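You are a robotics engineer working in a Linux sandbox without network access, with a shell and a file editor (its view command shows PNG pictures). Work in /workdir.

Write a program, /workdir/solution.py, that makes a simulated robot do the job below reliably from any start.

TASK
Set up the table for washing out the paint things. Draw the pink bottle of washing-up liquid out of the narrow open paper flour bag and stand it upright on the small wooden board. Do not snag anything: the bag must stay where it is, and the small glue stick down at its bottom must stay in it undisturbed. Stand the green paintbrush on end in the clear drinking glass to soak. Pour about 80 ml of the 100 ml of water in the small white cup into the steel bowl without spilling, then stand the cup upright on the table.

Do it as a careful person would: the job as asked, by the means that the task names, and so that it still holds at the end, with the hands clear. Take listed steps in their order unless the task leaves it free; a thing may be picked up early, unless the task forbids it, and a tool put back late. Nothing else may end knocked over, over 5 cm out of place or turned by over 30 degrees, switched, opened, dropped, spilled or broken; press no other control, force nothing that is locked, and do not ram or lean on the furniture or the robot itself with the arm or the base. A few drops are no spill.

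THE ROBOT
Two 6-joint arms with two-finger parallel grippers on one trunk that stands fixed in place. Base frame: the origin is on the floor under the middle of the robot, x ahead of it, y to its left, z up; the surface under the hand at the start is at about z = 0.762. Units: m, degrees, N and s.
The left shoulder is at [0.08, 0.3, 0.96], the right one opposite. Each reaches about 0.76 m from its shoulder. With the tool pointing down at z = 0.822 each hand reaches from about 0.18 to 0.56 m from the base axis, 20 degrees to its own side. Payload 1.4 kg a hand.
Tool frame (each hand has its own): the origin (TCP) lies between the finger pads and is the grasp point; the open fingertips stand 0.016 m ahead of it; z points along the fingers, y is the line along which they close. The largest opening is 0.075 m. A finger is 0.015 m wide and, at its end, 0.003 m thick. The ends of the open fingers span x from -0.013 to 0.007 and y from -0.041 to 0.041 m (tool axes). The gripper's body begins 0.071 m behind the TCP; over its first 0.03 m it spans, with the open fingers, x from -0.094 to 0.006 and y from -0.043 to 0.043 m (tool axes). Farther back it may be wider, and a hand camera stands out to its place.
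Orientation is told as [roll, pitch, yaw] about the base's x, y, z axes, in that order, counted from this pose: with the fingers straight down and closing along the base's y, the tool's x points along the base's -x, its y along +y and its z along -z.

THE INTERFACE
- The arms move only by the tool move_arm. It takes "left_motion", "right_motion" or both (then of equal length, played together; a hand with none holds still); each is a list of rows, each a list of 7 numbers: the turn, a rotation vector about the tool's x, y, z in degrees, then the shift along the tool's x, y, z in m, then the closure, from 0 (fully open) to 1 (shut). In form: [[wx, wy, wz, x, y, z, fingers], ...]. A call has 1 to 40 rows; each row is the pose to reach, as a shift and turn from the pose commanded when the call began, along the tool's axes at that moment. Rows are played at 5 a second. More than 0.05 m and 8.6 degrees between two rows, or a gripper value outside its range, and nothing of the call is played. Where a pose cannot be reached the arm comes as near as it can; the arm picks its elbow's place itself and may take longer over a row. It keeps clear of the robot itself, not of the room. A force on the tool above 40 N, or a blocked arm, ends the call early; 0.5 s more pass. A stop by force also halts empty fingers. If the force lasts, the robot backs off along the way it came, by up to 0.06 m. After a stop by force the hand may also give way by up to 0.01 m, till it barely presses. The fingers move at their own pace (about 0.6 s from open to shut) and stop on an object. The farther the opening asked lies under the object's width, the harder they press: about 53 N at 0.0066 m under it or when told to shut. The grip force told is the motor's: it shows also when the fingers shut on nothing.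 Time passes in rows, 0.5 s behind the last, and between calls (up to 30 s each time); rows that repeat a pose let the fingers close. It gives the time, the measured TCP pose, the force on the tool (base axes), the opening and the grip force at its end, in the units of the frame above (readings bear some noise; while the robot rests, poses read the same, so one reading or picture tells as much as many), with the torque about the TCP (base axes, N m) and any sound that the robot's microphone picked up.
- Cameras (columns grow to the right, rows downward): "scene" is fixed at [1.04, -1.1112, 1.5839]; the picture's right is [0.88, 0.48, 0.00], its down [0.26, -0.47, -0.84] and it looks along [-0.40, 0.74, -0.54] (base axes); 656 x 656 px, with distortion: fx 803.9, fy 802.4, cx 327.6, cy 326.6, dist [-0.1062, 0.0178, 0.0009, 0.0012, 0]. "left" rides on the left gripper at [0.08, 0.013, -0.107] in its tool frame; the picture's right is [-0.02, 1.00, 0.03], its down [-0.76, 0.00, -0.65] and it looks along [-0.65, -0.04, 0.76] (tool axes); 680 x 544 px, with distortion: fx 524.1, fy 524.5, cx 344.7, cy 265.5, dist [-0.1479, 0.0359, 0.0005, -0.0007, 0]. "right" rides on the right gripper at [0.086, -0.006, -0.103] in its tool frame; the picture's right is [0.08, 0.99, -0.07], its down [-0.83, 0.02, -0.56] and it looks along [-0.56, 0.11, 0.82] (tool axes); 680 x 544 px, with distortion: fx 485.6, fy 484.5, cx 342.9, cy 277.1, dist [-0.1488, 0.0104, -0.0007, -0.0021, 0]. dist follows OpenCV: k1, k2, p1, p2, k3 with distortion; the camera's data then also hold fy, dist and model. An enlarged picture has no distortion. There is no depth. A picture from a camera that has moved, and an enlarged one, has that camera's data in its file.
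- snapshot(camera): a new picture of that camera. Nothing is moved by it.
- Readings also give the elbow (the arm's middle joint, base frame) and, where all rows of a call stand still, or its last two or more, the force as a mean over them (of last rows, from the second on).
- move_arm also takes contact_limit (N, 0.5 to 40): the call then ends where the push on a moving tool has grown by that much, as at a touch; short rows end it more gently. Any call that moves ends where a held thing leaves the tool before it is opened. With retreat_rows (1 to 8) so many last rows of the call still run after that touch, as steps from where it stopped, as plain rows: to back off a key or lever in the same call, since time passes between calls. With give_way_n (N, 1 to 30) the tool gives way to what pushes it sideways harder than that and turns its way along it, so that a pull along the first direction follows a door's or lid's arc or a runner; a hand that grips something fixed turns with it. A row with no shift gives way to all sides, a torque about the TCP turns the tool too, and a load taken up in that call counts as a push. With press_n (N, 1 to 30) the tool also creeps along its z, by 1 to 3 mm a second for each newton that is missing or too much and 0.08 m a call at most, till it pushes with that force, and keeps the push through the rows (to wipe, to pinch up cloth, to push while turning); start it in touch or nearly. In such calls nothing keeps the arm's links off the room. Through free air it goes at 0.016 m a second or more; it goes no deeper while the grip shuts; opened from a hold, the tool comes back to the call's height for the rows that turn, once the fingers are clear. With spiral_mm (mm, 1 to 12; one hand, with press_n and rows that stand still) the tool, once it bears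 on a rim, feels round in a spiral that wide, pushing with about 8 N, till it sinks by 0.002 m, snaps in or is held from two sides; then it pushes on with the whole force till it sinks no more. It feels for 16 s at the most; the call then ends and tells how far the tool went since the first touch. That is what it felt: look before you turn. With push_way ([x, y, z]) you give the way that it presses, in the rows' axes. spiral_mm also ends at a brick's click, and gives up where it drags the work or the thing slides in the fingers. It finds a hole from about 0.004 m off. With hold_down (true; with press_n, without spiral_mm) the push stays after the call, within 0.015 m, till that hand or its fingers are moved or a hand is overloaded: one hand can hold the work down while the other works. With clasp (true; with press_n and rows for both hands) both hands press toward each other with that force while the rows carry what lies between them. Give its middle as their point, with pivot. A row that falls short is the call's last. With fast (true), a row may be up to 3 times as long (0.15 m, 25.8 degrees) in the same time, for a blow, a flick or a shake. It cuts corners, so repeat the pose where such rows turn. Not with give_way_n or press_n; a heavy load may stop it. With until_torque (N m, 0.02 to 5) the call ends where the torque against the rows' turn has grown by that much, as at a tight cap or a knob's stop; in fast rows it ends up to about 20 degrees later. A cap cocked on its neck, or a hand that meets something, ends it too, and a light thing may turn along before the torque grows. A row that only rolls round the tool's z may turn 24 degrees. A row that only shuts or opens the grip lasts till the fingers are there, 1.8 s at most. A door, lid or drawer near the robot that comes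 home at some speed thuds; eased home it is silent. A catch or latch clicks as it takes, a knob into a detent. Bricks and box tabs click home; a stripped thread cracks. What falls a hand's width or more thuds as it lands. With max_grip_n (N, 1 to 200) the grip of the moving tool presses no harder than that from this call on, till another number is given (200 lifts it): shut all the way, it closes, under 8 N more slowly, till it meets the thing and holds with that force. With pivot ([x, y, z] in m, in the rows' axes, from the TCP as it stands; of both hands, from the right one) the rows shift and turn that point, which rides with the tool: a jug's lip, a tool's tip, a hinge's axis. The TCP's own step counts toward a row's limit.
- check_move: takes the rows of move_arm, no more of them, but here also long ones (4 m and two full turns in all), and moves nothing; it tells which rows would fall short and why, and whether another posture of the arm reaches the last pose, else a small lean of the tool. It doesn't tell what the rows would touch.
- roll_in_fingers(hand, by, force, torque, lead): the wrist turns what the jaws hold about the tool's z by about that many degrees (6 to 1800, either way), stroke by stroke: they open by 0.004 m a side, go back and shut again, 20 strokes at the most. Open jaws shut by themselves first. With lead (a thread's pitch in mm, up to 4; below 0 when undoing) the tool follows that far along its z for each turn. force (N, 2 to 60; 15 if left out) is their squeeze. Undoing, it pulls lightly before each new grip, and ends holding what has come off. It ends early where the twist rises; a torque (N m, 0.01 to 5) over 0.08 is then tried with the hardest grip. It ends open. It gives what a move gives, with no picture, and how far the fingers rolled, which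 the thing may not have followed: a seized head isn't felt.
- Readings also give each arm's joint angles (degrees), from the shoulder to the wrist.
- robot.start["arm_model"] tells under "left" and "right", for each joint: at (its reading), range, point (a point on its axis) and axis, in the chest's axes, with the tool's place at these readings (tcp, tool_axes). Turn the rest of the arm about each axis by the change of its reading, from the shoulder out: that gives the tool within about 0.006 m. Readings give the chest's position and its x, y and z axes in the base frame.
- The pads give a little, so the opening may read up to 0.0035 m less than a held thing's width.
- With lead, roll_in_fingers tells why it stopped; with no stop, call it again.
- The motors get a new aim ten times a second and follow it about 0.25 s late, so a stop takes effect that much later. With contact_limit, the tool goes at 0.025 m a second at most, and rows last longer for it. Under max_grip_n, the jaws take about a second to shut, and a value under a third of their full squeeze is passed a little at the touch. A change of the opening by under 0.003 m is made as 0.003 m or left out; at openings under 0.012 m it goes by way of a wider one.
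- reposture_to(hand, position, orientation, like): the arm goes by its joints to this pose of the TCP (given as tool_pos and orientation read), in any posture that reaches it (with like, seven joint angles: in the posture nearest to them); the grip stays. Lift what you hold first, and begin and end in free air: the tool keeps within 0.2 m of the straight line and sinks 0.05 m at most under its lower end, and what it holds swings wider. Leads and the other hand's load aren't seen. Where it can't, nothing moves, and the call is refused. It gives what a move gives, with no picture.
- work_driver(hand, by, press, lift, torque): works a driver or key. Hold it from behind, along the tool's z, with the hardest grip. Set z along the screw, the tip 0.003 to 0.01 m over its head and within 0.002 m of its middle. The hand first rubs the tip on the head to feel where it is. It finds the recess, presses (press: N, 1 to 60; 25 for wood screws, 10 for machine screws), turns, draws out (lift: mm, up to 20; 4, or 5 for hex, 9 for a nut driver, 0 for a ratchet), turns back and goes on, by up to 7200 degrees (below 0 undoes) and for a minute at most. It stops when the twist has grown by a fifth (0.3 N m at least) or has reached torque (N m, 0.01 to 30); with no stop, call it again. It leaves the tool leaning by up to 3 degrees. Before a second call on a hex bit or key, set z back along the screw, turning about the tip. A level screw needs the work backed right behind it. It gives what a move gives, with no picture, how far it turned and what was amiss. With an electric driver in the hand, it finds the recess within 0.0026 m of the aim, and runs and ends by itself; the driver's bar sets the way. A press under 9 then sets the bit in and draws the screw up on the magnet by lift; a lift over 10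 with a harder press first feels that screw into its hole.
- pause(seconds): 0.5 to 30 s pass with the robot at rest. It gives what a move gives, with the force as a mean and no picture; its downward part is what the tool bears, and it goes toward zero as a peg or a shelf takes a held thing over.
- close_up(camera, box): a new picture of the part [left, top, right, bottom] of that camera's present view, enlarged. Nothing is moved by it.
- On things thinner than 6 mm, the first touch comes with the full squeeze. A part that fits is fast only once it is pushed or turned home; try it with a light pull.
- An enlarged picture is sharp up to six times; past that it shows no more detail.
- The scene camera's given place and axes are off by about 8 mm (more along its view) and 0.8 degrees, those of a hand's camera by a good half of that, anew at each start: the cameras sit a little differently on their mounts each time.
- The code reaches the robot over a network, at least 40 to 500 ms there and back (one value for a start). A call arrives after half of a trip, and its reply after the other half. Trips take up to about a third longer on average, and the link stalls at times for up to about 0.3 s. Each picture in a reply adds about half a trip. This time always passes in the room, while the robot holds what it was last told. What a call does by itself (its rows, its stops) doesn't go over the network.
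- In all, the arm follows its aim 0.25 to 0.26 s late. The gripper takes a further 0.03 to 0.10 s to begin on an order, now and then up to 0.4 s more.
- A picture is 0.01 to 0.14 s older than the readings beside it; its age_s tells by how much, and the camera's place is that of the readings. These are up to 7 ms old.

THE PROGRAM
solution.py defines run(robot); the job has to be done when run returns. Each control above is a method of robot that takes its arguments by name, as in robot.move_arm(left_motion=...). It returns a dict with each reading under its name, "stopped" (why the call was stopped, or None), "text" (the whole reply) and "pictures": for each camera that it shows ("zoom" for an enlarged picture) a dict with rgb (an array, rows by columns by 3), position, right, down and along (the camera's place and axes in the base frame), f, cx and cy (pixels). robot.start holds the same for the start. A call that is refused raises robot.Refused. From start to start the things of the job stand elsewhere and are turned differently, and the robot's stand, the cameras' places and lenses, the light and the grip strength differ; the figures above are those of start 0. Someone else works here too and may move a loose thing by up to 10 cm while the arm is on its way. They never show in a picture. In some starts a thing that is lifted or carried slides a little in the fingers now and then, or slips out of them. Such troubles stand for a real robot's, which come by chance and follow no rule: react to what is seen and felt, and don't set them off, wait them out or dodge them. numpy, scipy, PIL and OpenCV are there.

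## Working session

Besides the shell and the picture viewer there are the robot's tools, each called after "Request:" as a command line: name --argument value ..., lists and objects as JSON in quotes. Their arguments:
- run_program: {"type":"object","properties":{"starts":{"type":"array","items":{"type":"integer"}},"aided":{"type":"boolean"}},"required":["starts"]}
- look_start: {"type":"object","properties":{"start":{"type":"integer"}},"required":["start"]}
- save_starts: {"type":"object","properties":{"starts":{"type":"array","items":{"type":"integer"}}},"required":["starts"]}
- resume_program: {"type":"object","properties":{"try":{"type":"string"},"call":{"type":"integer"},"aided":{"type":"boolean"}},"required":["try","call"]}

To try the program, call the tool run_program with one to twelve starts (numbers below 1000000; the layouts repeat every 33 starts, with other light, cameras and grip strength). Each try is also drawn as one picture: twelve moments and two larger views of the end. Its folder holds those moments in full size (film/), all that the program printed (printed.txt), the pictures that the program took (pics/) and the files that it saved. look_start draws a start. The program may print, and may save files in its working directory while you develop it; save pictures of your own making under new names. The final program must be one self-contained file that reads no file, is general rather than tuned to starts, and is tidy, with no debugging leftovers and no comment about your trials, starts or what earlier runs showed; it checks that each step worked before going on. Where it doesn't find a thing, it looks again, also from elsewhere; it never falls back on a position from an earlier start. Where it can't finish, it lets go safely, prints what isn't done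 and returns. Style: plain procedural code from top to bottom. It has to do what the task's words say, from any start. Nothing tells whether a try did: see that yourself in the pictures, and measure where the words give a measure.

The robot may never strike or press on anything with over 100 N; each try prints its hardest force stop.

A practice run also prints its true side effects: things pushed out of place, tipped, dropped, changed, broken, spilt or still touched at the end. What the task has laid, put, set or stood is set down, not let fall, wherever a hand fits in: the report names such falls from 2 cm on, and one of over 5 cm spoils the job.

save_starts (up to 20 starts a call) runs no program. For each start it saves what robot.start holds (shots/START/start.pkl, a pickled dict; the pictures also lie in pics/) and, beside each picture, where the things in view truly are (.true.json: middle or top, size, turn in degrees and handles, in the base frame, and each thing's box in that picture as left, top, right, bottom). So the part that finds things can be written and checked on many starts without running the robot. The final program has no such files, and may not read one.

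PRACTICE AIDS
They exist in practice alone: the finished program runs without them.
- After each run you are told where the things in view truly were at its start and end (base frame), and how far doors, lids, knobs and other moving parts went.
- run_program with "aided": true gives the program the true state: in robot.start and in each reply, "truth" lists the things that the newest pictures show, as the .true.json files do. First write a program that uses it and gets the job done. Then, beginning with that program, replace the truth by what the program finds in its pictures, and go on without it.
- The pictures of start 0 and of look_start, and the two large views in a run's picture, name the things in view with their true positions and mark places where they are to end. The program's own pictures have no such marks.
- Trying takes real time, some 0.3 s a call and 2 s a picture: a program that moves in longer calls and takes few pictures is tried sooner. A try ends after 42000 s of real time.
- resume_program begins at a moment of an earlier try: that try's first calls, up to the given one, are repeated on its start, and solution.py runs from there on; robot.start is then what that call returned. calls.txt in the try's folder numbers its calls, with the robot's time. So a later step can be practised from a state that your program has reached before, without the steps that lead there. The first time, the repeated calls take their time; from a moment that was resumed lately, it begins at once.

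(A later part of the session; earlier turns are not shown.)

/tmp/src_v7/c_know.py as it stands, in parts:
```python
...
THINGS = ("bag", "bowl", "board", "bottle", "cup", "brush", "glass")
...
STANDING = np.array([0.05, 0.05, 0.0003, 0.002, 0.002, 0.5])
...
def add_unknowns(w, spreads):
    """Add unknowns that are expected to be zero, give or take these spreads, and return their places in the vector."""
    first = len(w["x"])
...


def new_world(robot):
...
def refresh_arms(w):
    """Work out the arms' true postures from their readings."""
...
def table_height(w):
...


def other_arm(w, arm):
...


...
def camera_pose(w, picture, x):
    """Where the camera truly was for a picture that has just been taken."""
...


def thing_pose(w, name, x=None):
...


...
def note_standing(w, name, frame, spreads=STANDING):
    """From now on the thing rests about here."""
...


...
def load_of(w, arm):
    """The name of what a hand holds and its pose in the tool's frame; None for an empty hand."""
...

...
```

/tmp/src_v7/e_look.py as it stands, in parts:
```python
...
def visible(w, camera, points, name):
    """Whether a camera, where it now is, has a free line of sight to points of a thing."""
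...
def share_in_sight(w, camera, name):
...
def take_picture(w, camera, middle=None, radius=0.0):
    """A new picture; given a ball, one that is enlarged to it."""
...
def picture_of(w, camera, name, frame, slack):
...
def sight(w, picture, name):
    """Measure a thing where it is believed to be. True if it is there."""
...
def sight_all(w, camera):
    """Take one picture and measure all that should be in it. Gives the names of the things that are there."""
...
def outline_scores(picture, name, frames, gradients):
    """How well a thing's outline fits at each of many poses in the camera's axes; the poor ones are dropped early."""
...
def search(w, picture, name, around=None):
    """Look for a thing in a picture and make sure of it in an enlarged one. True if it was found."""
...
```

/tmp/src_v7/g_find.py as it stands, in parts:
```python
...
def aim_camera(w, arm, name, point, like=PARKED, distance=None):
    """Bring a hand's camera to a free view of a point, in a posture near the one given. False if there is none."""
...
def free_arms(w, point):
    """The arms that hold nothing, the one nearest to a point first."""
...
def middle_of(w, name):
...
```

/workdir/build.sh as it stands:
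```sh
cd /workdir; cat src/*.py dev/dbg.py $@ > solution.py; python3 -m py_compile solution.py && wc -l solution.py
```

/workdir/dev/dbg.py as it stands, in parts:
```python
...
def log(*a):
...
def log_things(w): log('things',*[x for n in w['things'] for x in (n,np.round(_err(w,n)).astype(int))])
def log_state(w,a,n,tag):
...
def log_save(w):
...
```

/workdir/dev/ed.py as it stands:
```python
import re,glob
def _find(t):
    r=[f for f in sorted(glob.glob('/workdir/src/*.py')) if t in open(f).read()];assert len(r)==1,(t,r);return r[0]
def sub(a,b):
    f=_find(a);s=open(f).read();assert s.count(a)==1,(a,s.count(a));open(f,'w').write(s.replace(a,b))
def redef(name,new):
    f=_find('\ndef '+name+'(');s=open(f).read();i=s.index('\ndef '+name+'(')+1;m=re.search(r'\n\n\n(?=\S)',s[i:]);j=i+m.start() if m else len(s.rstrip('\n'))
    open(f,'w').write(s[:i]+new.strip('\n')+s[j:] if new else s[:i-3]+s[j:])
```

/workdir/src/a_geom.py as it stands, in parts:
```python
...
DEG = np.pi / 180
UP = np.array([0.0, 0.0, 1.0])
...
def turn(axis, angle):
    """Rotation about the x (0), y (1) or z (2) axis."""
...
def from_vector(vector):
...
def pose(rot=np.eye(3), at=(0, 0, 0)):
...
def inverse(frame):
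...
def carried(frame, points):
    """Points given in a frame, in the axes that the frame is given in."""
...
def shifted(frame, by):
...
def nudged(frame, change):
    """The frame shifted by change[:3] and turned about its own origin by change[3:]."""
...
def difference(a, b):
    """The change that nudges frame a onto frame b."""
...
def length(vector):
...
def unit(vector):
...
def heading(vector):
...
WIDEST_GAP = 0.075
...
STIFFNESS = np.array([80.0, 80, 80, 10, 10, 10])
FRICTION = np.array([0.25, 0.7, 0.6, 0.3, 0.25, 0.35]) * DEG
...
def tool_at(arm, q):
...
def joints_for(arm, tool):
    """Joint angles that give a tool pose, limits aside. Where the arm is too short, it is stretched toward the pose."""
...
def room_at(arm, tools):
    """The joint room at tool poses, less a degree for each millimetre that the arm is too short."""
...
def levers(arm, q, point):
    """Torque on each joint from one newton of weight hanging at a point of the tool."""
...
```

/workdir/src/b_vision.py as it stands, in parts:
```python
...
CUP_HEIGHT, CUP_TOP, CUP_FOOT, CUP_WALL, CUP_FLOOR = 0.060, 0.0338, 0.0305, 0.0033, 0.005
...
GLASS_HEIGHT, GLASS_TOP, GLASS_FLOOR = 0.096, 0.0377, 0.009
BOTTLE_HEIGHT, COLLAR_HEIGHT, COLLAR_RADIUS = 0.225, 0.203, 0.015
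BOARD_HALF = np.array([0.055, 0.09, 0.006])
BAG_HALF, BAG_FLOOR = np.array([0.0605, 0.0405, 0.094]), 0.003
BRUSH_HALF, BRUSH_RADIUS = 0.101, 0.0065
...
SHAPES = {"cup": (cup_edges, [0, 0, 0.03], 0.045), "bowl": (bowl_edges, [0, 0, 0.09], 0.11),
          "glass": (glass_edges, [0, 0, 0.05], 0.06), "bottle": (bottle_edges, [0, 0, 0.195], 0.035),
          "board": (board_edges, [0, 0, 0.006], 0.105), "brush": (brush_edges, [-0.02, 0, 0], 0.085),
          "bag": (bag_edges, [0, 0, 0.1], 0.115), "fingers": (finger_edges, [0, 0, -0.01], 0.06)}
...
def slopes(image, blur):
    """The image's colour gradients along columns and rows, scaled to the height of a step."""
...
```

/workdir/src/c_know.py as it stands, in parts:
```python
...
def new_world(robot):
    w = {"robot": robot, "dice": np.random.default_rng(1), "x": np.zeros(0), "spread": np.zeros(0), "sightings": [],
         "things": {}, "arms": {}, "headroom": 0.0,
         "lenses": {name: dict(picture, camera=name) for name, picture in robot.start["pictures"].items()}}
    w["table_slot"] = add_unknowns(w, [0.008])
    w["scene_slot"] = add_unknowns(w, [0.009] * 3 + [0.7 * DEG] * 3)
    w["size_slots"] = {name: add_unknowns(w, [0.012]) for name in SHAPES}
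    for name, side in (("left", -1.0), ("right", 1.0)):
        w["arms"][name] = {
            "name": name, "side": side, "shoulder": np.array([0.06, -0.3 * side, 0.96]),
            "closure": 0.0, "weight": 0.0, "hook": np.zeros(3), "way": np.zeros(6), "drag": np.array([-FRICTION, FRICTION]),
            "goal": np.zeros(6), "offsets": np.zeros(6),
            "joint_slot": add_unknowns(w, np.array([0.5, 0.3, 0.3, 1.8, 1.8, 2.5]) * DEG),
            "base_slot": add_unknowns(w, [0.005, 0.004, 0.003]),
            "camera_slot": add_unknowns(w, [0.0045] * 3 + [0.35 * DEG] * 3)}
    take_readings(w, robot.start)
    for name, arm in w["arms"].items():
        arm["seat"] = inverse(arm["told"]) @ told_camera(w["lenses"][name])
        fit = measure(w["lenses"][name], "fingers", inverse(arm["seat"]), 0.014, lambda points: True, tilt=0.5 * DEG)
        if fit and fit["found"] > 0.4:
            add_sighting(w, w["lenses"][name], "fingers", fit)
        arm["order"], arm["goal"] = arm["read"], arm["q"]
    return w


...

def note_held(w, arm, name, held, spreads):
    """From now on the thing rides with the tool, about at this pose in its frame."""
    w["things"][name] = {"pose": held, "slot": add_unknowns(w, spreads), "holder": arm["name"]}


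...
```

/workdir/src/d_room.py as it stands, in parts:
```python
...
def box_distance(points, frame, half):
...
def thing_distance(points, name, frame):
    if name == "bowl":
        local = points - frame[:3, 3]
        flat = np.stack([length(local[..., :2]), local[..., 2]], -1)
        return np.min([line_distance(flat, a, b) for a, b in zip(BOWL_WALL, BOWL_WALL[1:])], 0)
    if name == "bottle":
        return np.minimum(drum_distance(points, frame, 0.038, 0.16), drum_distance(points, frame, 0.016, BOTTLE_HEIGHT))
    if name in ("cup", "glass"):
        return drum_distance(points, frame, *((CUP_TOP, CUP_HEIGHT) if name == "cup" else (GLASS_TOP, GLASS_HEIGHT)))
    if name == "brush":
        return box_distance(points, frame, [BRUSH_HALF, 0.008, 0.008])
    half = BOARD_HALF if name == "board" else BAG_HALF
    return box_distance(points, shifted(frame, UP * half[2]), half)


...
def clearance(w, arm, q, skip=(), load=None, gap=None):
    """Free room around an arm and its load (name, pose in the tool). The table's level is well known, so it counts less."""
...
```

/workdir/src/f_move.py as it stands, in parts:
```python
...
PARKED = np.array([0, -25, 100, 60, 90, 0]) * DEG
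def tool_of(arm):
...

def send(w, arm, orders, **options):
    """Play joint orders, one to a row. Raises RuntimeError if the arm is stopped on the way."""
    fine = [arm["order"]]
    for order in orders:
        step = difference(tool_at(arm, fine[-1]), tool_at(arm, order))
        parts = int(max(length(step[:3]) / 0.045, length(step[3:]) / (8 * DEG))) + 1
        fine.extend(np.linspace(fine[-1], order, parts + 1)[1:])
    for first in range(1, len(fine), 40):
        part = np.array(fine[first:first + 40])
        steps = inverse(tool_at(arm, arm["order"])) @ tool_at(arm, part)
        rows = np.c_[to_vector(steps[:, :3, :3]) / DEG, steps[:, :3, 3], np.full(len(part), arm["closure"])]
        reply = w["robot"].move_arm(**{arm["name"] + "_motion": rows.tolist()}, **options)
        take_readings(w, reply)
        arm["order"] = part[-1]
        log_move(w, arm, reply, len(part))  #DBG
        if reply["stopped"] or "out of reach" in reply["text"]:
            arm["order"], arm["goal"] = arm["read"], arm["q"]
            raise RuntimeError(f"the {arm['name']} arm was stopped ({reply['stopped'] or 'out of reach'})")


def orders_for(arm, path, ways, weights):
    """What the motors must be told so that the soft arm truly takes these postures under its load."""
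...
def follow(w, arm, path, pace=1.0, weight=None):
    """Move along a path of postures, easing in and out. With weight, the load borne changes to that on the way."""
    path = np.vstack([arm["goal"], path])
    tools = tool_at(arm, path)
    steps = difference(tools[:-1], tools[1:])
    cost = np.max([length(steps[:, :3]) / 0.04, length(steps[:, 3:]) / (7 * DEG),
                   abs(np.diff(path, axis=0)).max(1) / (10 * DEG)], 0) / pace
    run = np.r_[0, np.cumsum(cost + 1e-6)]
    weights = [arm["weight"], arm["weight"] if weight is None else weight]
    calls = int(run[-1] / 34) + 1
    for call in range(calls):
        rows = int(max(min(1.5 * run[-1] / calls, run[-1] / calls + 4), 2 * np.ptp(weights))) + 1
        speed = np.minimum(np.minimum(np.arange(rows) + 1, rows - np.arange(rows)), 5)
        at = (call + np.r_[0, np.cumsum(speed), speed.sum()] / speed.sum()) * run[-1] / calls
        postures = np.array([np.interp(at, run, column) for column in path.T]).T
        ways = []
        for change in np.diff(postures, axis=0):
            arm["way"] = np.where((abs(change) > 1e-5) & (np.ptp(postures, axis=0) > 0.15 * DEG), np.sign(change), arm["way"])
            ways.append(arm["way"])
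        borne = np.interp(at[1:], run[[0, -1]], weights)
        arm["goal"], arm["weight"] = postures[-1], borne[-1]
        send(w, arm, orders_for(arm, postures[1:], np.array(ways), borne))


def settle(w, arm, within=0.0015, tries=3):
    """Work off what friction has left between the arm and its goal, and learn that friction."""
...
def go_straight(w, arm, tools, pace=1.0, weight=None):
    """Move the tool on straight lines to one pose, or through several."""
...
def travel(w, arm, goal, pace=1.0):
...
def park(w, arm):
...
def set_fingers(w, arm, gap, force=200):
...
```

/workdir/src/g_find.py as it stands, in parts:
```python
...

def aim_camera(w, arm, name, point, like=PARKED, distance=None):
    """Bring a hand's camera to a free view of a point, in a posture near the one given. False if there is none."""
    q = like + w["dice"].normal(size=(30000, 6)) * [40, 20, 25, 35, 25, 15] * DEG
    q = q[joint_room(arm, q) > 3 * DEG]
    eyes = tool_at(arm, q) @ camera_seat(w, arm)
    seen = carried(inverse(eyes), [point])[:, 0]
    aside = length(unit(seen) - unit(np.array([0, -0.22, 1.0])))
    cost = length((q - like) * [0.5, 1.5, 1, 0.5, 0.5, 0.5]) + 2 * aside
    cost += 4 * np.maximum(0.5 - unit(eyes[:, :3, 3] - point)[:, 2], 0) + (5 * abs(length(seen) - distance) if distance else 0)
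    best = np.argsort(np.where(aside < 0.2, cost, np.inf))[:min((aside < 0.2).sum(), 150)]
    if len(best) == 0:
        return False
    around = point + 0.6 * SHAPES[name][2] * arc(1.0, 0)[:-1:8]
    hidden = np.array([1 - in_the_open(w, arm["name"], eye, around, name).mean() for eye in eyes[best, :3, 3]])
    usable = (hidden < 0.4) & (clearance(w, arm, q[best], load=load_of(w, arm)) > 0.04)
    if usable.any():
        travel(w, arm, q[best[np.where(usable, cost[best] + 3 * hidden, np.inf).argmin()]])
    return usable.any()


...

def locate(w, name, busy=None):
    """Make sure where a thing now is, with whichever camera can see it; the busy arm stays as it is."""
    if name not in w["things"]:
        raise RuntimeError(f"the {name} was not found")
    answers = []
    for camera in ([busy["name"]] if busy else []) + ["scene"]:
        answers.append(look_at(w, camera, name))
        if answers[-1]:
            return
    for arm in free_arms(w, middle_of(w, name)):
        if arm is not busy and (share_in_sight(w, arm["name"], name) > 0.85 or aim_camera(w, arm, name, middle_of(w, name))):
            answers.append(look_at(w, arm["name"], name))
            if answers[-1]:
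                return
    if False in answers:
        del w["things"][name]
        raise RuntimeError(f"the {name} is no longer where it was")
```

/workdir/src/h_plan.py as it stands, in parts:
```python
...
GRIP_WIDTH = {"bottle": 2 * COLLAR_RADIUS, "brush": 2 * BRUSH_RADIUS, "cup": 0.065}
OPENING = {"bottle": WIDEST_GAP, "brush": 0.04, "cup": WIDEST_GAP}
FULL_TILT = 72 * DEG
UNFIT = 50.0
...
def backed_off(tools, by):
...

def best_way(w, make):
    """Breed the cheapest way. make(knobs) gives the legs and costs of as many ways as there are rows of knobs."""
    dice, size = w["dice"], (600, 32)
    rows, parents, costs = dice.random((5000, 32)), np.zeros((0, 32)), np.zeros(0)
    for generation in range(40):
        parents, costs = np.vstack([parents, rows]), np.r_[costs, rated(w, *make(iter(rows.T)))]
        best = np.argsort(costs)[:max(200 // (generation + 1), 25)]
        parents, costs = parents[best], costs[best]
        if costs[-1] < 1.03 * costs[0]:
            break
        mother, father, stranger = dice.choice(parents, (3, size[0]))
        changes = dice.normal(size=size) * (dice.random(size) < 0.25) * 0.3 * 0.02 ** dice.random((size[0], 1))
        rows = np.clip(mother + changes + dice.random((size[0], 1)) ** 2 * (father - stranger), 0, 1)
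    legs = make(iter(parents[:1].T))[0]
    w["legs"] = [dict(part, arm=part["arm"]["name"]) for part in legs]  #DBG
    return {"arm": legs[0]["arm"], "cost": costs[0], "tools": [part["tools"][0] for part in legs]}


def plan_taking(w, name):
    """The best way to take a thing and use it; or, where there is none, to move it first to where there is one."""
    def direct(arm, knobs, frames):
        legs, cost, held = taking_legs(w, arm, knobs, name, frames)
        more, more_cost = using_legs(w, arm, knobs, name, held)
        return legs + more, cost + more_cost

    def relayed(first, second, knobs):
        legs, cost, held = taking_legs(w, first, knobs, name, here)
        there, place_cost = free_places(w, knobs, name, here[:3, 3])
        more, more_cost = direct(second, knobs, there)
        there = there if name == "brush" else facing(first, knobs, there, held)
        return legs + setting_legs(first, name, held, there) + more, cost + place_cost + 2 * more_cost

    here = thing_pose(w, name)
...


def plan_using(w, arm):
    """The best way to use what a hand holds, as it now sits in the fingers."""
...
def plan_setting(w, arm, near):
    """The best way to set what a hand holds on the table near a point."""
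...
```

View /workdir/v/m.jpg

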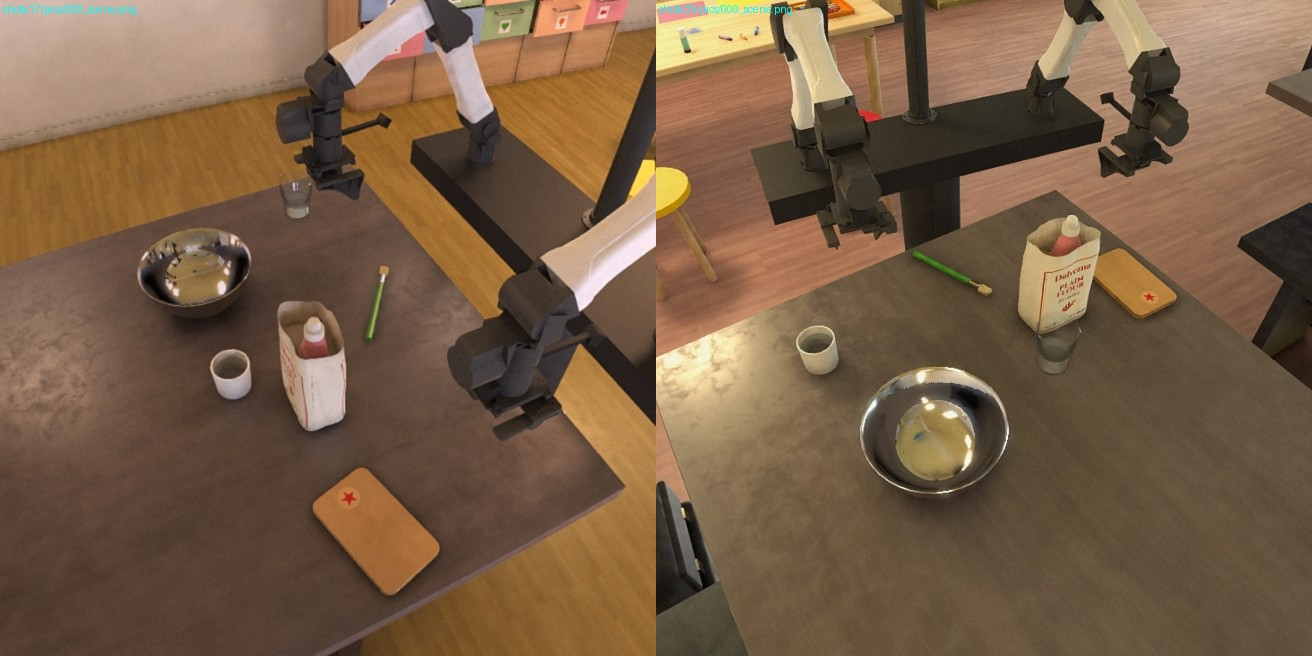

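```bash
cd /workdir && cat > /tmp/e.py <<'E'
exec(open('/workdir/dev/ed.py').read())
sub('''    half = BOARD_HALF if name == "board" else BAG_HALF
    return box_distance(points, shifted(frame, UP * half[2]), half)''','''    half, corner = (BOARD_HALF, 0.0) if name == "board" else (BAG_HALF, 0.01)
    return box_distance(points, shifted(frame, UP * half[2]), half - corner) - corner''')
sub('''def best_way(w, make):
    """Breed the cheapest way. make''','''def breed(w, make):
    """Breed a cheap way. make''')
sub('''def plan_taking(w''','''def best_way(w, make):
    """The best of several breeds, where the first only just does or fails."""
    ways = [breed(w, make)]
    while len(ways) < 4 and 6 < min(way["cost"] for way in ways) < 2.5 * UNFIT:
        ways.append(breed(w, make))
    return min(ways, key=lambda way: way["cost"])


def plan_taking(w''')
sub('''like=PARKED, distance=None):''','''like=PARKED, distance=None, steep=False):''')
sub('''    cost += 4 * np.maximum(0.5 - unit(eyes[:, :3, 3] - point)[:, 2], 0) + (5 * abs(length(seen) - distance) if distance else 0)
''','''    rise = unit(eyes[:, :3, 3] - point)[:, 2]
    cost += 12 * abs(rise - 0.85) if steep else 4 * np.maximum(0.5 - rise, 0)
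    cost += 5 * abs(length(seen) - distance) if distance else 0
''')
redef('look_at','''
def confirm(w, camera, name):
    """Whether a camera shows a thing where it is believed to be. If so, its pose is then known better."""
    return share_in_sight(w, camera, name) > 0.5 and sight(w, picture_of(w, camera, name, thing_pose(w, name), 0.035), name)


def search_nearby(w, camera, name):
    middle = middle_of(w, name)
    return search(w, take_picture(w, camera, middle, 0.14 + SHAPES[name][2]), name, middle)


def review(w):
    """Look over the table for things that someone has moved."""
    there = sight_all(w, "scene") + w["finished"]
    for name in [name for name, thing in w["things"].items() if name not in there and not thing["holder"]]:
        if share_in_sight(w, "scene", name) > 0.75 and not confirm(w, "scene", name):
            search_nearby(w, "scene", name)
''')
redef('locate','''
def locate(w, name, busy=None):
    """Make sure where a resting thing now is, with whichever camera can see it; the busy arm stays as it is."""
    if name not in w["things"]:
        raise RuntimeError(f"the {name} was not found")
    cameras = ([busy["name"]] if busy else []) + ["scene"]
    if any(confirm(w, camera, name) for camera in cameras):
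        return
    for arm in free_arms(w, middle_of(w, name)):
        if arm is not busy and (share_in_sight(w, arm["name"], name) > 0.8 or aim_camera(w, arm, name, middle_of(w, name))):
            cameras.append(arm["name"])
            if confirm(w, arm["name"], name):
                return
    gone = any(share_in_sight(w, camera, name) > 0.75 for camera in cameras)
    log("  not confirmed:", name, "gone" if gone else "hidden")  #DBG
    if gone and not any(search_nearby(w, camera, name) for camera in cameras):
        del w["things"][name]
        raise RuntimeError(f"the {name} is no longer where it was")
''')
sub('''"things": {}, "arms": {}, "headroom": 0.0,''','''"things": {}, "finished": [], "arms": {}, "headroom": 0.0,''')
sub('''        arm["order"], arm["goal"] = arm["read"], arm["q"]
    return w''','''        arm["order"], arm["goal"], arm["came_from"] = arm["read"], arm["q"], None
    return w''')
sub('''    for call in range(calls):
''','''    arm["came_from"] = path
    for call in range(calls):
''')
sub('''        send(w, arm, orders_for(arm, postures[1:], np.array(ways), borne))
''','''        send(w, arm, orders_for(arm, postures[1:], np.array(ways), borne))
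    arm["came_from"] = None
''')
sub('''def note_held(w''','''def note_leaning(w, name, frame):
    """From now on the thing rests about at this pose, on something else than the table."""
    slot = add_unknowns(w, [0.005] * 3 + [4 * DEG] * 3)
    w["things"][name] = {"pose": shifted(frame, -table_height(w) * UP), "slot": slot, "holder": None}


def note_held(w''')
E
python3 /tmp/e.py
cat > src/i_steps.py <<'E'


# ---------------------------------------------------------------- taking and setting down

GOES_TO = {"bottle": "board", "brush": "glass", "cup": "bowl"}
WEIGHT = {"bottle": 4.6, "brush": 0.15, "cup": 1.95}
BALANCE_HEIGHT = {"bottle": 0.09, "brush": 0.0, "cup": 0.027}
GRIP_FORCE = {"bottle": 50, "brush": 30, "cup": 25}


def moved_with(w, tools, name, before):
    """Tool poses that were planned for a thing at an earlier pose, made to fit its present one."""
    now = thing_pose(w, name)
    return now @ inverse(before) @ tools if name == "brush" else shifted(tools, (now - before)[:3, 3])


def has_moved(w, name, before):
    change = difference(before, thing_pose(w, name))
    return length(change[:3]) > 0.015 or (name in ("brush", "board") and abs(change[5]) > 8 * DEG)


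def look_closely(w, arm, name, like):
    if aim_camera(w, arm, name, middle_of(w, name), like, 0.22 + SHAPES[name][2]) and name in sight_all(w, arm["name"]):
        return
    locate(w, name, arm)


def reach_for(w, name):
    """Bring an open hand around a thing, looking again at each stage. Gives the plan for it."""
    for _ in range(5):
        review(w)
        for needed in [GOES_TO[name]] + ["bag"] * (name == "bottle") + [name]:
            locate(w, needed)
        for arm in w["arms"].values():
            park(w, arm)
        plan, before = plan_taking(w, name), thing_pose(w, name)
        arm, (ready, grip) = plan["arm"], plan["tools"][0]
        log("plan", name, arm["name"], plan["cost"], plan["kind"], joints_for(arm, grip) / DEG)  #DBG
        for seen in [GOES_TO[name]] * (plan["kind"] == "direct") + [name]:
            look_closely(w, arm, seen, (PARKED + joints_for(arm, ready)) / 2)
        if has_moved(w, name, before):
            log("  MOVED", name, 1000 * difference(before, thing_pose(w, name))[:3])  #DBG
            continue
        travel(w, arm, joints_for(arm, moved_with(w, ready, name, before)))
        for short in (0.035, 0.0, None):
            locate(w, name, arm)
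            if has_moved(w, name, before):
                log("  MOVED", name, short, 1000 * difference(before, thing_pose(w, name))[:3])  #DBG
                go_straight(w, arm, ready, 0.4)
                set_fingers(w, arm, WIDEST_GAP)
                break
            if short is None:
                return dict(plan, tools=[moved_with(w, tools, name, before) for tools in plan["tools"]])
            if short == 0 and name == "brush":
                set_fingers(w, arm, OPENING[name])
            go_straight(w, arm, backed_off(moved_with(w, grip, name, before), short + 0.012 * (name == "brush")), 0.4)
            settle(w, arm, 0.001)
    raise RuntimeError(f"the {name} doesn't stay in its place")


def between_the_pads(name, held):
    """A thing's pose in the tool after the pads have centred it and lined it up."""
    axis = held[:3, 0 if name == "brush" else 2]
    held = pose(from_vector(np.cross(axis, unit(axis * [1, 0, 1])))) @ held
    return shifted(held, [0, -held[1, 3], 0])


def close_on(w, arm, name, grip):
    """Shut the fingers on a thing and take up its weight."""
    go_straight(w, arm, shifted(grip, -0.003 * (name == "brush") * UP), 0.2)
    log_state(w, arm, name, "at grip")  #DBG
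    set_fingers(w, arm, 0.0, GRIP_FORCE[name])
    if abs(arm["gap"] - GRIP_WIDTH[name]) > 0.007:
        raise RuntimeError(f"the fingers missed the {name}")
    held = between_the_pads(name, inverse(tool_of(arm)) @ thing_pose(w, name))
    note_held(w, arm, name, held, [0.003, 0.0007, 0.003, DEG, 3 * DEG, DEG])
    arm["hook"] = carried(held, [BALANCE_HEIGHT[name] * UP])[0]
    go_straight(w, arm, shifted(grip, 0.003 * UP), weight=WEIGHT[name])


def bear_load(w, arm):
    """Judge the load's weight by how far the arm hangs under its goal, and make up for it."""
    yields = levers(arm, arm["q"], arm["hook"]) / STIFFNESS / FRICTION
    extra = yields @ ((arm["q"] - arm["goal"]) / FRICTION) / (yields @ yields + 1)
    log("  extra weight", extra)  #DBG
    follow(w, arm, arm["goal"], weight=arm["weight"] + np.clip(extra, -1, 1))
    settle(w, arm, 0.002)


def draw_out(w, arm, grip, lifted):
    """Draw the bottle up in short stages, easing toward the bag's middle once it is past the glue stick."""
    upright, change = turn(2, heading(thing_pose(w, "bottle")[:3, 0])), difference(grip, lifted)
    arm["hook"] = np.zeros(3)
    for share in np.linspace(0.2, 1, 5):
        late = max(share - 0.4, 0) / 0.6
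        go_straight(w, arm, nudged(grip, change * [late, late, share, late, late, late]), 0.25)
        log_state(w, arm, "bottle", "draw")  #DBG
        settle(w, arm, 0.003, 1)
    hanging = pose(tool_of(arm)[:3, :3].T @ upright) @ pose(at=-COLLAR_HEIGHT * UP)
    note_held(w, arm, "bottle", between_the_pads("bottle", hanging), [0.003, 0.0007, 0.003, DEG, DEG, DEG])


def lift(w, arm, name, grip, lifted):
    go_straight(w, arm, shifted(grip, 0.015 * UP), 0.2)
    if name != "brush":
        bear_load(w, arm)
    if name == "bottle":
        draw_out(w, arm, grip, lifted)
    else:
        go_straight(w, arm, lifted, 0.3)
        log_state(w, arm, name, "lifted")  #DBG


def is_holding(arm, name):
    return arm["closure"] == 1 and arm["gap"] > 0.5 * GRIP_WIDTH[name]


def check_grip(w, arm):
    """Measure anew how the thing sits in the fingers, for it may have slid."""
    name, held = load_of(w, arm)
    if not is_holding(arm, name):
        raise RuntimeError(f"the {name} has slipped out of the fingers")
    note_held(w, arm, name, held, [0.006, 0.0007, 0.006, 0.5 * DEG, (1 if name == "bottle" else 8) * DEG, 0.5 * DEG])
    for camera in (arm["name"], "scene", other_arm(w, arm)["name"]):
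        confirm(w, camera, name)
    arm["hook"] = carried(load_of(w, arm)[1], [BALANCE_HEIGHT[name] * UP])[0]
    log_state(w, arm, name, "grip change %s" % (w["x"][w["things"][name]["slot"]] / np.repeat([1e-3, DEG], 3))[[0, 2, 4]])  #DBG


def put(w, arm, down, away):
    """Hand the load's weight over to what is just under it, open the fingers and draw the hand back."""
    name = load_of(w, arm)[0]
    go_straight(w, arm, shifted(down, -0.002 * UP), 0.1)
    follow(w, arm, arm["goal"], weight=0.0)
    log_state(w, arm, name, "down")  #DBG
    note_standing(w, name, thing_pose(w, name), STANDING * [0.15, 0.15, 1, 1, 1, 0.3])
    set_fingers(w, arm, OPENING[name])
    settle(w, arm, 0.003, 1)
    go_straight(w, arm, away, 0.4)
    if OPENING[name] < WIDEST_GAP:
        set_fingers(w, arm, WIDEST_GAP)


def set_down(w, arm, tools):
    (above, down), (_, away) = tools
    travel(w, arm, joints_for(arm, above), 0.5)
    go_straight(w, arm, shifted(down, 0.012 * UP), 0.3)
    settle(w, arm, 0.002)
    put(w, arm, down, away)


def take(w, name):
    """Get a thing into a hand that can use it, by way of another place on the table if need be."""
    for _ in range(4):
        plan = reach_for(w, name)
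        arm, (_, grip), lifted, *further = plan["arm"], *plan["tools"]
        close_on(w, arm, name, grip)
        if plan["kind"] == "slide":
            go_straight(w, arm, shifted(lifted, 0.003 * UP), 0.12)
            put(w, arm, *further[0])
            continue
        lift(w, arm, name, grip, lifted[0])
        check_grip(w, arm)
        if plan["kind"] == "direct":
            return arm
        set_down(w, arm, further[:2])
    raise RuntimeError(f"the {name} could not be taken in a grip that will do")


def bring(w, name):
    """Take a thing and carry it over its goal, making sure of both there. Gives the arm and the tool poses that follow."""
    arm, goal = take(w, name), GOES_TO[name]
    for _ in range(4):
        park(w, other_arm(w, arm))
        review(w)
        tools, before, held = plan_using(w, arm), thing_pose(w, goal), load_of(w, arm)[1]
        travel(w, arm, joints_for(arm, tools[0][0]), 0.8 if name == "brush" else 0.5)
        settle(w, arm, 0.003)
        locate(w, goal, arm)
        check_grip(w, arm)
        slide = held @ inverse(load_of(w, arm)[1])
        tools = [moved_with(w, part, goal, before) @ slide for part in tools]
        slid = length(difference(np.eye(4), slide) * [1, 1, 1, 0.1, 0.1, 0.1]) > 0.008
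        if room_at(arm, np.concatenate(tools)).min() > 0 and not slid and not has_moved(w, goal, before):
            return arm, tools
        log("  AGAIN", slid, goal, 1000 * difference(before, thing_pose(w, goal))[:3])  #DBG
    raise RuntimeError(f"the {name} could not be brought over the {goal}")


def recover(w, arm):
    """After trouble: back off, set down what is still held, let go and withdraw."""
    load = load_of(w, arm)
    if load and not is_holding(arm, load[0]):
        del w["things"][load[0]]
        load, arm["weight"], arm["came_from"] = None, 0.0, None
        start_afresh(w, arm)
    if arm["came_from"] is not None:
        behind = arm["came_from"][:length(arm["came_from"] - arm["q"]).argmin() + 1][::-1]
        follow(w, arm, behind[length((tool_at(arm, behind) - tool_of(arm))[:, :3, 3]) < 0.06], 0.4)
        start_afresh(w, arm)
    if load:
        check_grip(w, arm)
        set_down(w, arm, plan_setting(w, arm, thing_pose(w, load[0])[:3, 3]))
    elif arm["closure"] > 0 or clearance(w, arm, arm["q"]) < 0.015:
        set_fingers(w, arm, arm["gap"] + 0.015)
        go_straight(w, arm, backed_off(tool_of(arm), 0.07), 0.4)
        set_fingers(w, arm, WIDEST_GAP)
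    park(w, arm)
E
cat > src/j_job.py <<'E'


# ---------------------------------------------------------------- the bottle and the brush

def bottle_onto_board(w):
    def on_board():
        locate(w, "board")
        locate(w, "bottle")
        return (abs(inverse(thing_pose(w, "board")) @ thing_pose(w, "bottle"))[:2, 3] < BOARD_HALF[:2] - 0.025).all()

    if not on_board():
        arm, tools = bring(w, "bottle")
        set_down(w, arm, tools)
        park(w, arm)
        if not on_board():
            raise RuntimeError("the bottle isn't standing well on the board")


def brush_in_glass(w):
    """Whether the brush is seen standing in the glass, with its bristles on the floor and its handle against the rim."""
    locate(w, "glass")
    dice, foot = w["dice"], thing_pose(w, "glass")[:3, 3]
    tips = foot + GLASS_FLOOR * UP + turn(2, dice.uniform(0, 2 * np.pi, 6000))[..., 0] * 0.024 * dice.random((6000, 1)) ** 0.5
    rims = foot + GLASS_HEIGHT * UP + turn(2, dice.uniform(0, 2 * np.pi, 6000))[..., 0] * (GLASS_TOP - 0.01)
    axes = turn(2, heading(tips - rims)) @ turn(1, np.arcsin(unit(rims - tips)[:, 2]))
    frames = pose(axes, tips) @ pose(at=[-BRUSH_HALF, 0, 0])
    cameras = ["scene"] * bool(visible(w, "scene", carried(frames[:40], [[-0.06, 0, 0]])[:, 0], "brush").mean() > 0.7)
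    for arm in free_arms(w, foot):
        if len(cameras) < 2 and aim_camera(w, arm, "brush", foot + 0.13 * UP, distance=0.4):
            sight_all(w, arm["name"])
            cameras.append(arm["name"])
    pictures = [take_picture(w, camera, foot + 0.12 * UP, 0.14) for camera in cameras]
    scores = np.zeros(len(frames))
    for picture in pictures:
        views = inverse(camera_pose(w, picture, w["x"])) @ frames
        blur = 0.002 * picture["f"] / length(views[0, :3, 3])
        scores += np.maximum(outline_scores(picture, "brush", views, slopes(picture["rgb"].astype(np.float32), blur)), 0)
    before = dict(w["things"])
    note_leaning(w, "brush", frames[scores.argmax()])
    if any([sight(w, picture, "brush") for picture in pictures]):
        return True
    w["things"] = before
    return False


def brush_into_glass(w):
    if "brush" not in w["things"] and brush_in_glass(w):
        return
    arm, ((above,), (down, leaning), (_, away)) = bring(w, "brush")
    go_straight(w, arm, above, 0.4)
    settle(w, arm, 0.002)
    go_straight(w, arm, shifted(down, 0.01 * UP), 0.3)
    settle(w, arm, 0.002)
    go_straight(w, arm, np.array([down, leaning]), 0.2)
    log_state(w, arm, "brush", "leaning")  #DBG
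    note_leaning(w, "brush", thing_pose(w, "brush"))
    arm["weight"] = 0.0
    set_fingers(w, arm, 0.022)
    set_fingers(w, arm, WIDEST_GAP)
    go_straight(w, arm, away, 0.3)
    park(w, arm)
    if not brush_in_glass(w):
        del w["things"]["brush"]
        raise RuntimeError("the brush isn't seen standing in the glass")


# ---------------------------------------------------------------- the water

FILLED, TO_POUR = 100.0, 80.0
CREST = 0.0014


def millilitres(height, tilt=0.0):
    """What the cup holds at a tilt when the water stands this high on the low side of its wall."""
    z = np.linspace(CUP_FLOOR, CUP_HEIGHT, 551)
    radius = np.interp(z, [0, CUP_HEIGHT], [CUP_FOOT, CUP_TOP]) - CUP_WALL
    dry = np.clip((np.interp(height, z, radius) - (height - z) / np.tan(tilt + 1e-6)) / radius, -1, 1)
    return 1e6 * (CUP_HEIGHT - CUP_FLOOR) * np.mean(radius ** 2 * (np.arccos(dry) - dry * np.sqrt(1 - dry ** 2)))


def water_line(picture, frame):
    return None


def water_in_cup(w):
    """Look into the resting cup and read the water line on its far wall. Gives millilitres, or None if no line shows."""
    locate(w, "cup")
    for arm in free_arms(w, middle_of(w, "cup")):
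        if aim_camera(w, arm, "cup", middle_of(w, "cup"), distance=0.25, steep=True):
            picture = picture_of(w, arm["name"], "cup", thing_pose(w, "cup"), 0.02)
            log("  level picture", len(_LOG) - 1)  #DBG
            if sight(w, picture, "cup"):
                line = water_line(picture, inverse(camera_pose(w, picture, w["x"])) @ thing_pose(w, "cup"))
                return line and millilitres(line)
    return None


def tilt_cup(w, arm, cups, start, end, pace, weight=None):
    """Move the held cup from one tilt to another, along its poses at even steps from upright to the full tilt."""
    at = np.linspace(start, end, 7)[1:] / FULL_TILT * (len(cups) - 1)
    k = np.minimum(at.astype(int), len(cups) - 2)
    way = nudged(cups[k], (at - k)[:, None] * difference(cups[k], cups[k + 1]))
    go_straight(w, arm, way @ inverse(load_of(w, arm)[1]), pace, weight)


def pour(w, arm, tools, keep):
    """Tilt the cup slowly till it can hold no more than what is to be kept, wait for the flow to end, and right it."""
    tilts = np.linspace(FULL_TILT, 40 * DEG, 33)
    last = np.interp(keep, [millilitres(CUP_HEIGHT + CREST / np.cos(tilt), tilt) for tilt in tilts], tilts)
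    cups, bowl, tilt = tools @ load_of(w, arm)[1], thing_pose(w, "bowl"), 18 * DEG
    log_pour(w, arm, cups)  #DBG
    tilt_cup(w, arm, cups, 0, tilt, 0.25)
    try:
        for further in (40 * DEG, last - 7 * DEG, last):
            settle(w, arm, 0.003)
            locate(w, "bowl", arm)
            if has_moved(w, "bowl", bowl):
                raise RuntimeError("the bowl has been moved")
            check_grip(w, arm)
            tilt_cup(w, arm, cups, tilt, further, 0.13, arm["weight"] - 0.26)
            tilt = further
        settle(w, arm, 0.001)
        w["robot"].pause(seconds=3)
        log_state(w, arm, "cup", "poured %.1f" % (last / DEG))  #DBG
    finally:
        if is_holding(arm, "cup"):
            tilt_cup(w, arm, cups, tilt, 0, 0.4)


def pour_water(w):
    water = water_in_cup(w)
    keep = w.setdefault("water_to_keep", (water if water and abs(water - FILLED) < 25 else FILLED) - TO_POUR)
    if water is None or water > keep + 12:
        home = thing_pose(w, "cup")[:3, 3]
        arm, (tools,) = bring(w, "cup")
        pour(w, arm, tools, keep)
        check_grip(w, arm)
        review(w)
        set_down(w, arm, plan_setting(w, arm, home))
        water = water_in_cup(w)
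        if water is not None and water > keep + 12:
            raise RuntimeError(f"{water:.0f} ml are still in the cup")


# ---------------------------------------------------------------- the job

STEPS = (("bottle", bottle_onto_board, "standing the bottle on the board"),
         ("brush", brush_into_glass, "standing the brush in the glass"),
         ("cup", pour_water, "pouring the water into the bowl"))


def attempt(w, action, *arguments):
    """Do something and say whether it went through; if not, print why."""
    try:
        action(w, *arguments)
        return True
    except (RuntimeError, w["robot"].Refused) as trouble:
        print(f"Trouble: {trouble}.")
        log("TROUBLE", action.__name__, trouble)  #DBG
        return False


def raise_hands(w):
    for arm in w["arms"].values():
        go_straight(w, arm, shifted(tool_of(arm), 0.1 * UP))
        park(w, arm)


def run(robot):
    w = new_world(robot)
    log_start(w)  #DBG
    attempt(w, raise_hands)
    for name, step, _ in STEPS:
        for _ in range(4):
            if len(w["things"]) < len(THINGS):
                attempt(w, survey)
                log_things(w)  #DBG
            log("==", step.__name__)  #DBG
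            done = attempt(w, step)
            for arm in w["arms"].values():
                attempt(w, recover, arm)
            if done:
                w["finished"].append(name)
                break
    for name, _, words in STEPS:
        print(f"{'Done' if name in w['finished'] else 'NOT done'}: {words}.")
E
cat > /tmp/e.py <<'E'
exec(open('/workdir/dev/ed.py').read())
sub('''def send(w, arm''','''def start_afresh(w, arm):
    """After a stop, work out from where the arm hangs what its motors are now told."""
    refresh_arms(w)
    arm["goal"] = arm["q"]
    arm["order"] = arm["read"] - arm["weight"] * levers(arm, arm["q"], arm["hook"]) / STIFFNESS


def send(w, arm''')
sub('''            arm["order"], arm["goal"] = arm["read"], arm["q"]
            raise''','''            start_afresh(w, arm)
            raise''')
E
python3 /tmp/e.py
cat >> dev/dbg.py <<'E'
def log_pour(w,arm,c):
    d=-c[-1][2,:3]*[1,1,0];lip=carried(c,[unit(d)*CUP_TOP+UP*.06])[:,0]-thing_pose(w,'bowl')[:3,3];g=inverse(load_of(w,arm)[1])
    log('  pour psi %.0f'%(((heading(d)-heading(g[:3,2]))/DEG+180)%360-180),'lip',lip[1]*1000,lip[-1,2]*1000,'grip',g[:3,3]*1000,'pitch %.0f'%(np.arcsin(-g[2,2])/DEG))
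_run=run;_W=[];_ls=log_start
def log_start(w): _W.append(w);_ls(w)
_print=print
def print(s):
    if not s.startswith('Done'): _print(s[:150])
def run(robot):
    try: _run(robot)
    except Exception:
        import traceback;log(traceback.format_exc());_print('CRASH')
    log_save(_W[0])
E
sed -i 's/if k not in(.robot.,.lenses.,.certainty.)/if k not in("robot","lenses","certainty","legs")/' dev/dbg.py; bash build.sh
```

```text
1856 solution.py
```

Request:
run_program --starts '[23,29,5,18,12,17]' --aided true

```text
start 23: the program ran to its end; ended at 356 s after 280 calls; force stops 0; side effects: none; picture: runs/008_start23/film.png
truly, at the start (base frame, m): washing-up liquid middle [0.609, -0.008, 0.872], turned -88.0 degrees; breakfast board middle [0.6, 0.129, 0.763], turned -71.0 degrees; paintbrush middle [0.496, -0.212, 0.763], turned 41.0 degrees; glass top [0.413, -0.422, 0.766], turned 74.0 degrees; paint cup middle [0.661, -0.183, 0.787], turned -55.0 degrees; steel bowl middle [0.669, -0.407, 0.803], turned 70.0 degrees; glass middle [0.413, -0.422, 0.805], turned 74.0 degrees; bag of flour middle [0.609, -0.023, 0.851], turned -88.0 degrees
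truly, at the end (base frame, m): washing-up liquid middle [0.602, 0.133, 0.881], turned -78.0 degrees; breakfast board middle [0.6, 0.129, 0.763], turned -71.0 degrees; paintbrush middle [0.418, -0.45, 0.856], turned 95.0 degrees; glass top [0.413, -0.422, 0.766], turned 74.0 degrees; paint cup middle [0.661, -0.183, 0.787], turned -52.0 degrees; steel bowl middle [0.669, -0.407, 0.803], turned 70.0 degrees; wall table top [1.598, 0.06, 0.757], turned -85.0 degrees; glass middle [0.413, -0.422, 0.805], turned 74.0 degrees
Trouble: the bottle is no longer where it was.

start 29: the program ran to its end; ended at 615 s after 352 calls; force stops 0; side effects: none; picture: runs/008_start29/film.png
truly, at the start (base frame, m): washing-up liquid middle [0.635, 0.021, 0.884], turned -85.0 degrees; breakfast board middle [0.63, 0.195, 0.774], turned -84.0 degrees; paintbrush middle [0.452, -0.129, 0.775], turned 28.0 degrees; glass top [0.747, -0.056, 0.777], turned -61.0 degrees; paint cup middle [0.567, -0.435, 0.799], turned 19.0 degrees; steel bowl middle [0.831, -0.317, 0.815], turned 50.0 degrees; bag of flour middle [0.637, 0.006, 0.862], turned -85.0 degrees; glass middle [0.747, -0.056, 0.817], turned -61.0 degrees
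truly, at the end (base frame, m): washing-up liquid middle [0.641, 0.19, 0.893], turned -69.0 degrees; breakfast board middle [0.63, 0.195, 0.774], turned -84.0 degrees; paintbrush middle [0.763, -0.082, 0.871], turned 122.0 degrees; glass top [0.747, -0.056, 0.777], turned -61.0 degrees; paint cup middle [0.476, -0.407, 0.799], turned 19.0 degrees; steel bowl middle [0.832, -0.317, 0.815], turned 51.0 degrees; wall table top [1.636, -0.057, 0.768], turned -81.0 degrees
Trouble: the cup can't be brought to its place in this grip.

start 5: the program ran to its end; ended at 349 s after 189 calls; force stops 0; side effects: none; picture: runs/008_start5/film.png
truly, at the start (base frame, m): washing-up liquid middle [0.695, 0.078, 0.873], turned -95.0 degrees; breakfast board middle [0.77, 0.28, 0.764], turned -96.0 degrees; paintbrush middle [0.535, -0.094, 0.764], turned 113.0 degrees; glass top [0.503, -0.233, 0.767], turned -102.0 degrees; paint cup middle [0.815, -0.176, 0.788], turned -142.0 degrees; steel bowl middle [0.685, -0.394, 0.804], turned -8.0 degrees; glass middle [0.503, -0.233, 0.806], turned -102.0 degrees; bag of flour middle [0.693, 0.063, 0.852], turned -95.0 degrees
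truly, at the end (base frame, m): washing-up liquid middle [0.774, 0.277, 0.882], turned -77.0 degrees; breakfast board middle [0.77, 0.28, 0.764], turned -96.0 degrees; paintbrush middle [0.515, -0.26, 0.857], turned 113.0 degrees; glass top [0.503, -0.233, 0.767], turned -102.0 degrees; paint cup middle [0.844, -0.176, 0.788], turned -133.0 degrees; steel bowl middle [0.685, -0.394, 0.804], turned -8.0 degrees; wall table top [1.476, -0.064, 0.758], turned -91.0 degrees; glass middle [0.503, -0.233, 0.806], turned -102.0 degrees
Trouble: the fingers missed the cup.
Trouble: no way was found to take and use the cup.
Trouble: no way was found to take and use the cup.
Trouble: no way was found to take and use the cup.
NOT done: pouring the water into the bowl.

start 18: the program ran to its end; ended at 529 s after 366 calls; force stops 0; side effects: spilled 78 ml or g; something was spilt; picture: runs/008_start18/film.png
truly, at the start (base frame, m): washing-up liquid middle [0.766, 0.041, 0.884], turned -139.0 degrees; breakfast board middle [0.785, 0.269, 0.775], turned -77.0 degrees; paintbrush middle [0.6, 0.13, 0.775], turned -68.0 degrees; glass top [0.394, -0.062, 0.778], turned 107.0 degrees; paint cup middle [0.702, -0.176, 0.799], turned -18.0 degrees; steel bowl middle [0.477, -0.267, 0.815], turned 18.0 degrees; glass middle [0.394, -0.062, 0.817], turned 107.0 degrees; bag of flour middle [0.754, 0.031, 0.863], turned -139.0 degrees
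truly, at the end (base frame, m): washing-up liquid middle [0.803, 0.264, 0.893], turned -121.0 degrees; breakfast board middle [0.785, 0.269, 0.775], turned -77.0 degrees; paintbrush middle [0.384, -0.09, 0.868], turned 71.0 degrees; glass top [0.394, -0.062, 0.778], turned 107.0 degrees; paint cup middle [0.588, 0.032, 0.799], turned -17.0 degrees; steel bowl middle [0.5, -0.228, 0.815], turned 23.0 degrees; wall table top [1.324, -0.787, 0.769], turned -135.0 degrees; glass middle [0.394, -0.062, 0.817], turned 107.0 degrees
Trouble: the left arm was stopped (stopped in row 11 (left hand): the held thing left the tool; the commanded pose is now the measured one).
Trouble: the cup has slipped out of the fingers.
Trouble: the fingers missed the cup.

start 12: the program ran to its end; ended at 616 s after 367 calls; force stops 0; side effects: none; picture: runs/008_start12/film.png
truly, at the start (base frame, m): washing-up liquid middle [0.502, -0.284, 0.88], turned -133.0 degrees; breakfast board middle [0.514, 0.002, 0.77], turned -135.0 degrees; paintbrush middle [0.267, -0.297, 0.771], turned 24.0 degrees; glass top [0.1, -0.636, 0.773], turned -59.0 degrees; paint cup middle [0.51, -0.472, 0.794], turned -154.0 degrees; steel bowl middle [0.284, -0.519, 0.81], turned -134.0 degrees; bag of flour middle [0.492, -0.295, 0.858], turned -133.0 degrees; glass middle [0.1, -0.636, 0.812], turned -59.0 degrees
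truly, at the end (base frame, m): washing-up liquid middle [0.517, 0.005, 0.889], turned -102.0 degrees; breakfast board middle [0.514, 0.002, 0.77], turned -135.0 degrees; paintbrush middle [0.266, -0.297, 0.771], turned -77.0 degrees; glass top [0.1, -0.636, 0.773], turned -59.0 degrees; paint cup middle [0.511, -0.472, 0.794], turned -147.0 degrees; steel bowl middle [0.284, -0.519, 0.81], turned -134.0 degrees; wall table top [1.231, -1.065, 0.764], turned -129.0 degrees; bag of flour middle [0.492, -0.295, 0.858], turned -133.0 degrees
Trouble: the bottle is no longer where it was.
Trouble: the bottle is no longer where it was.
Trouble: the right arm was stopped (out of reach).
Trouble: the right arm was stopped (out of reach).
Trouble: the right arm was stopped (out of reach).
Trouble: the right arm was stopped (out of reach).
NOT done: standing the brush in the glass.

start 17: the program ran to its end; ended at 308 s after 199 calls; force stops 0; side effects: none; picture: runs/008_start17/film.png
truly, at the start (base frame, m): washing-up liquid middle [0.647, 0.099, 0.869], turned -93.0 degrees; breakfast board middle [0.656, 0.336, 0.759], turned -165.0 degrees; paintbrush middle [0.438, -0.076, 0.76], turned -127.0 degrees; glass top [0.475, -0.41, 0.762], turned -17.0 degrees; paint cup middle [0.763, -0.006, 0.783], turned 94.0 degrees; steel bowl middle [0.754, -0.243, 0.799], turned -17.0 degrees; glass middle [0.475, -0.41, 0.801], turned -17.0 degrees; bag of flour middle [0.646, 0.084, 0.847], turned -93.0 degrees
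truly, at the end (base frame, m): washing-up liquid middle [0.658, 0.337, 0.878], turned -71.0 degrees; breakfast board middle [0.656, 0.336, 0.759], turned -165.0 degrees; paintbrush middle [0.494, -0.389, 0.853], turned -135.0 degrees; glass top [0.475, -0.41, 0.762], turned -17.0 degrees; paint cup middle [0.782, 0.005, 0.783], turned 90.0 degrees; steel bowl middle [0.754, -0.243, 0.799], turned -17.0 degrees; wall table top [1.564, -0.02, 0.753], turned -89.0 degrees; glass middle [0.475, -0.41, 0.801], turned -17.0 degrees
Trouble: the fingers missed the cup.
Trouble: no way was found to take and use the cup.
Trouble: no way was found to take and use the cup.
Trouble: no way was found to take and use the cup.
NOT done: pouring the water into the bowl.
```

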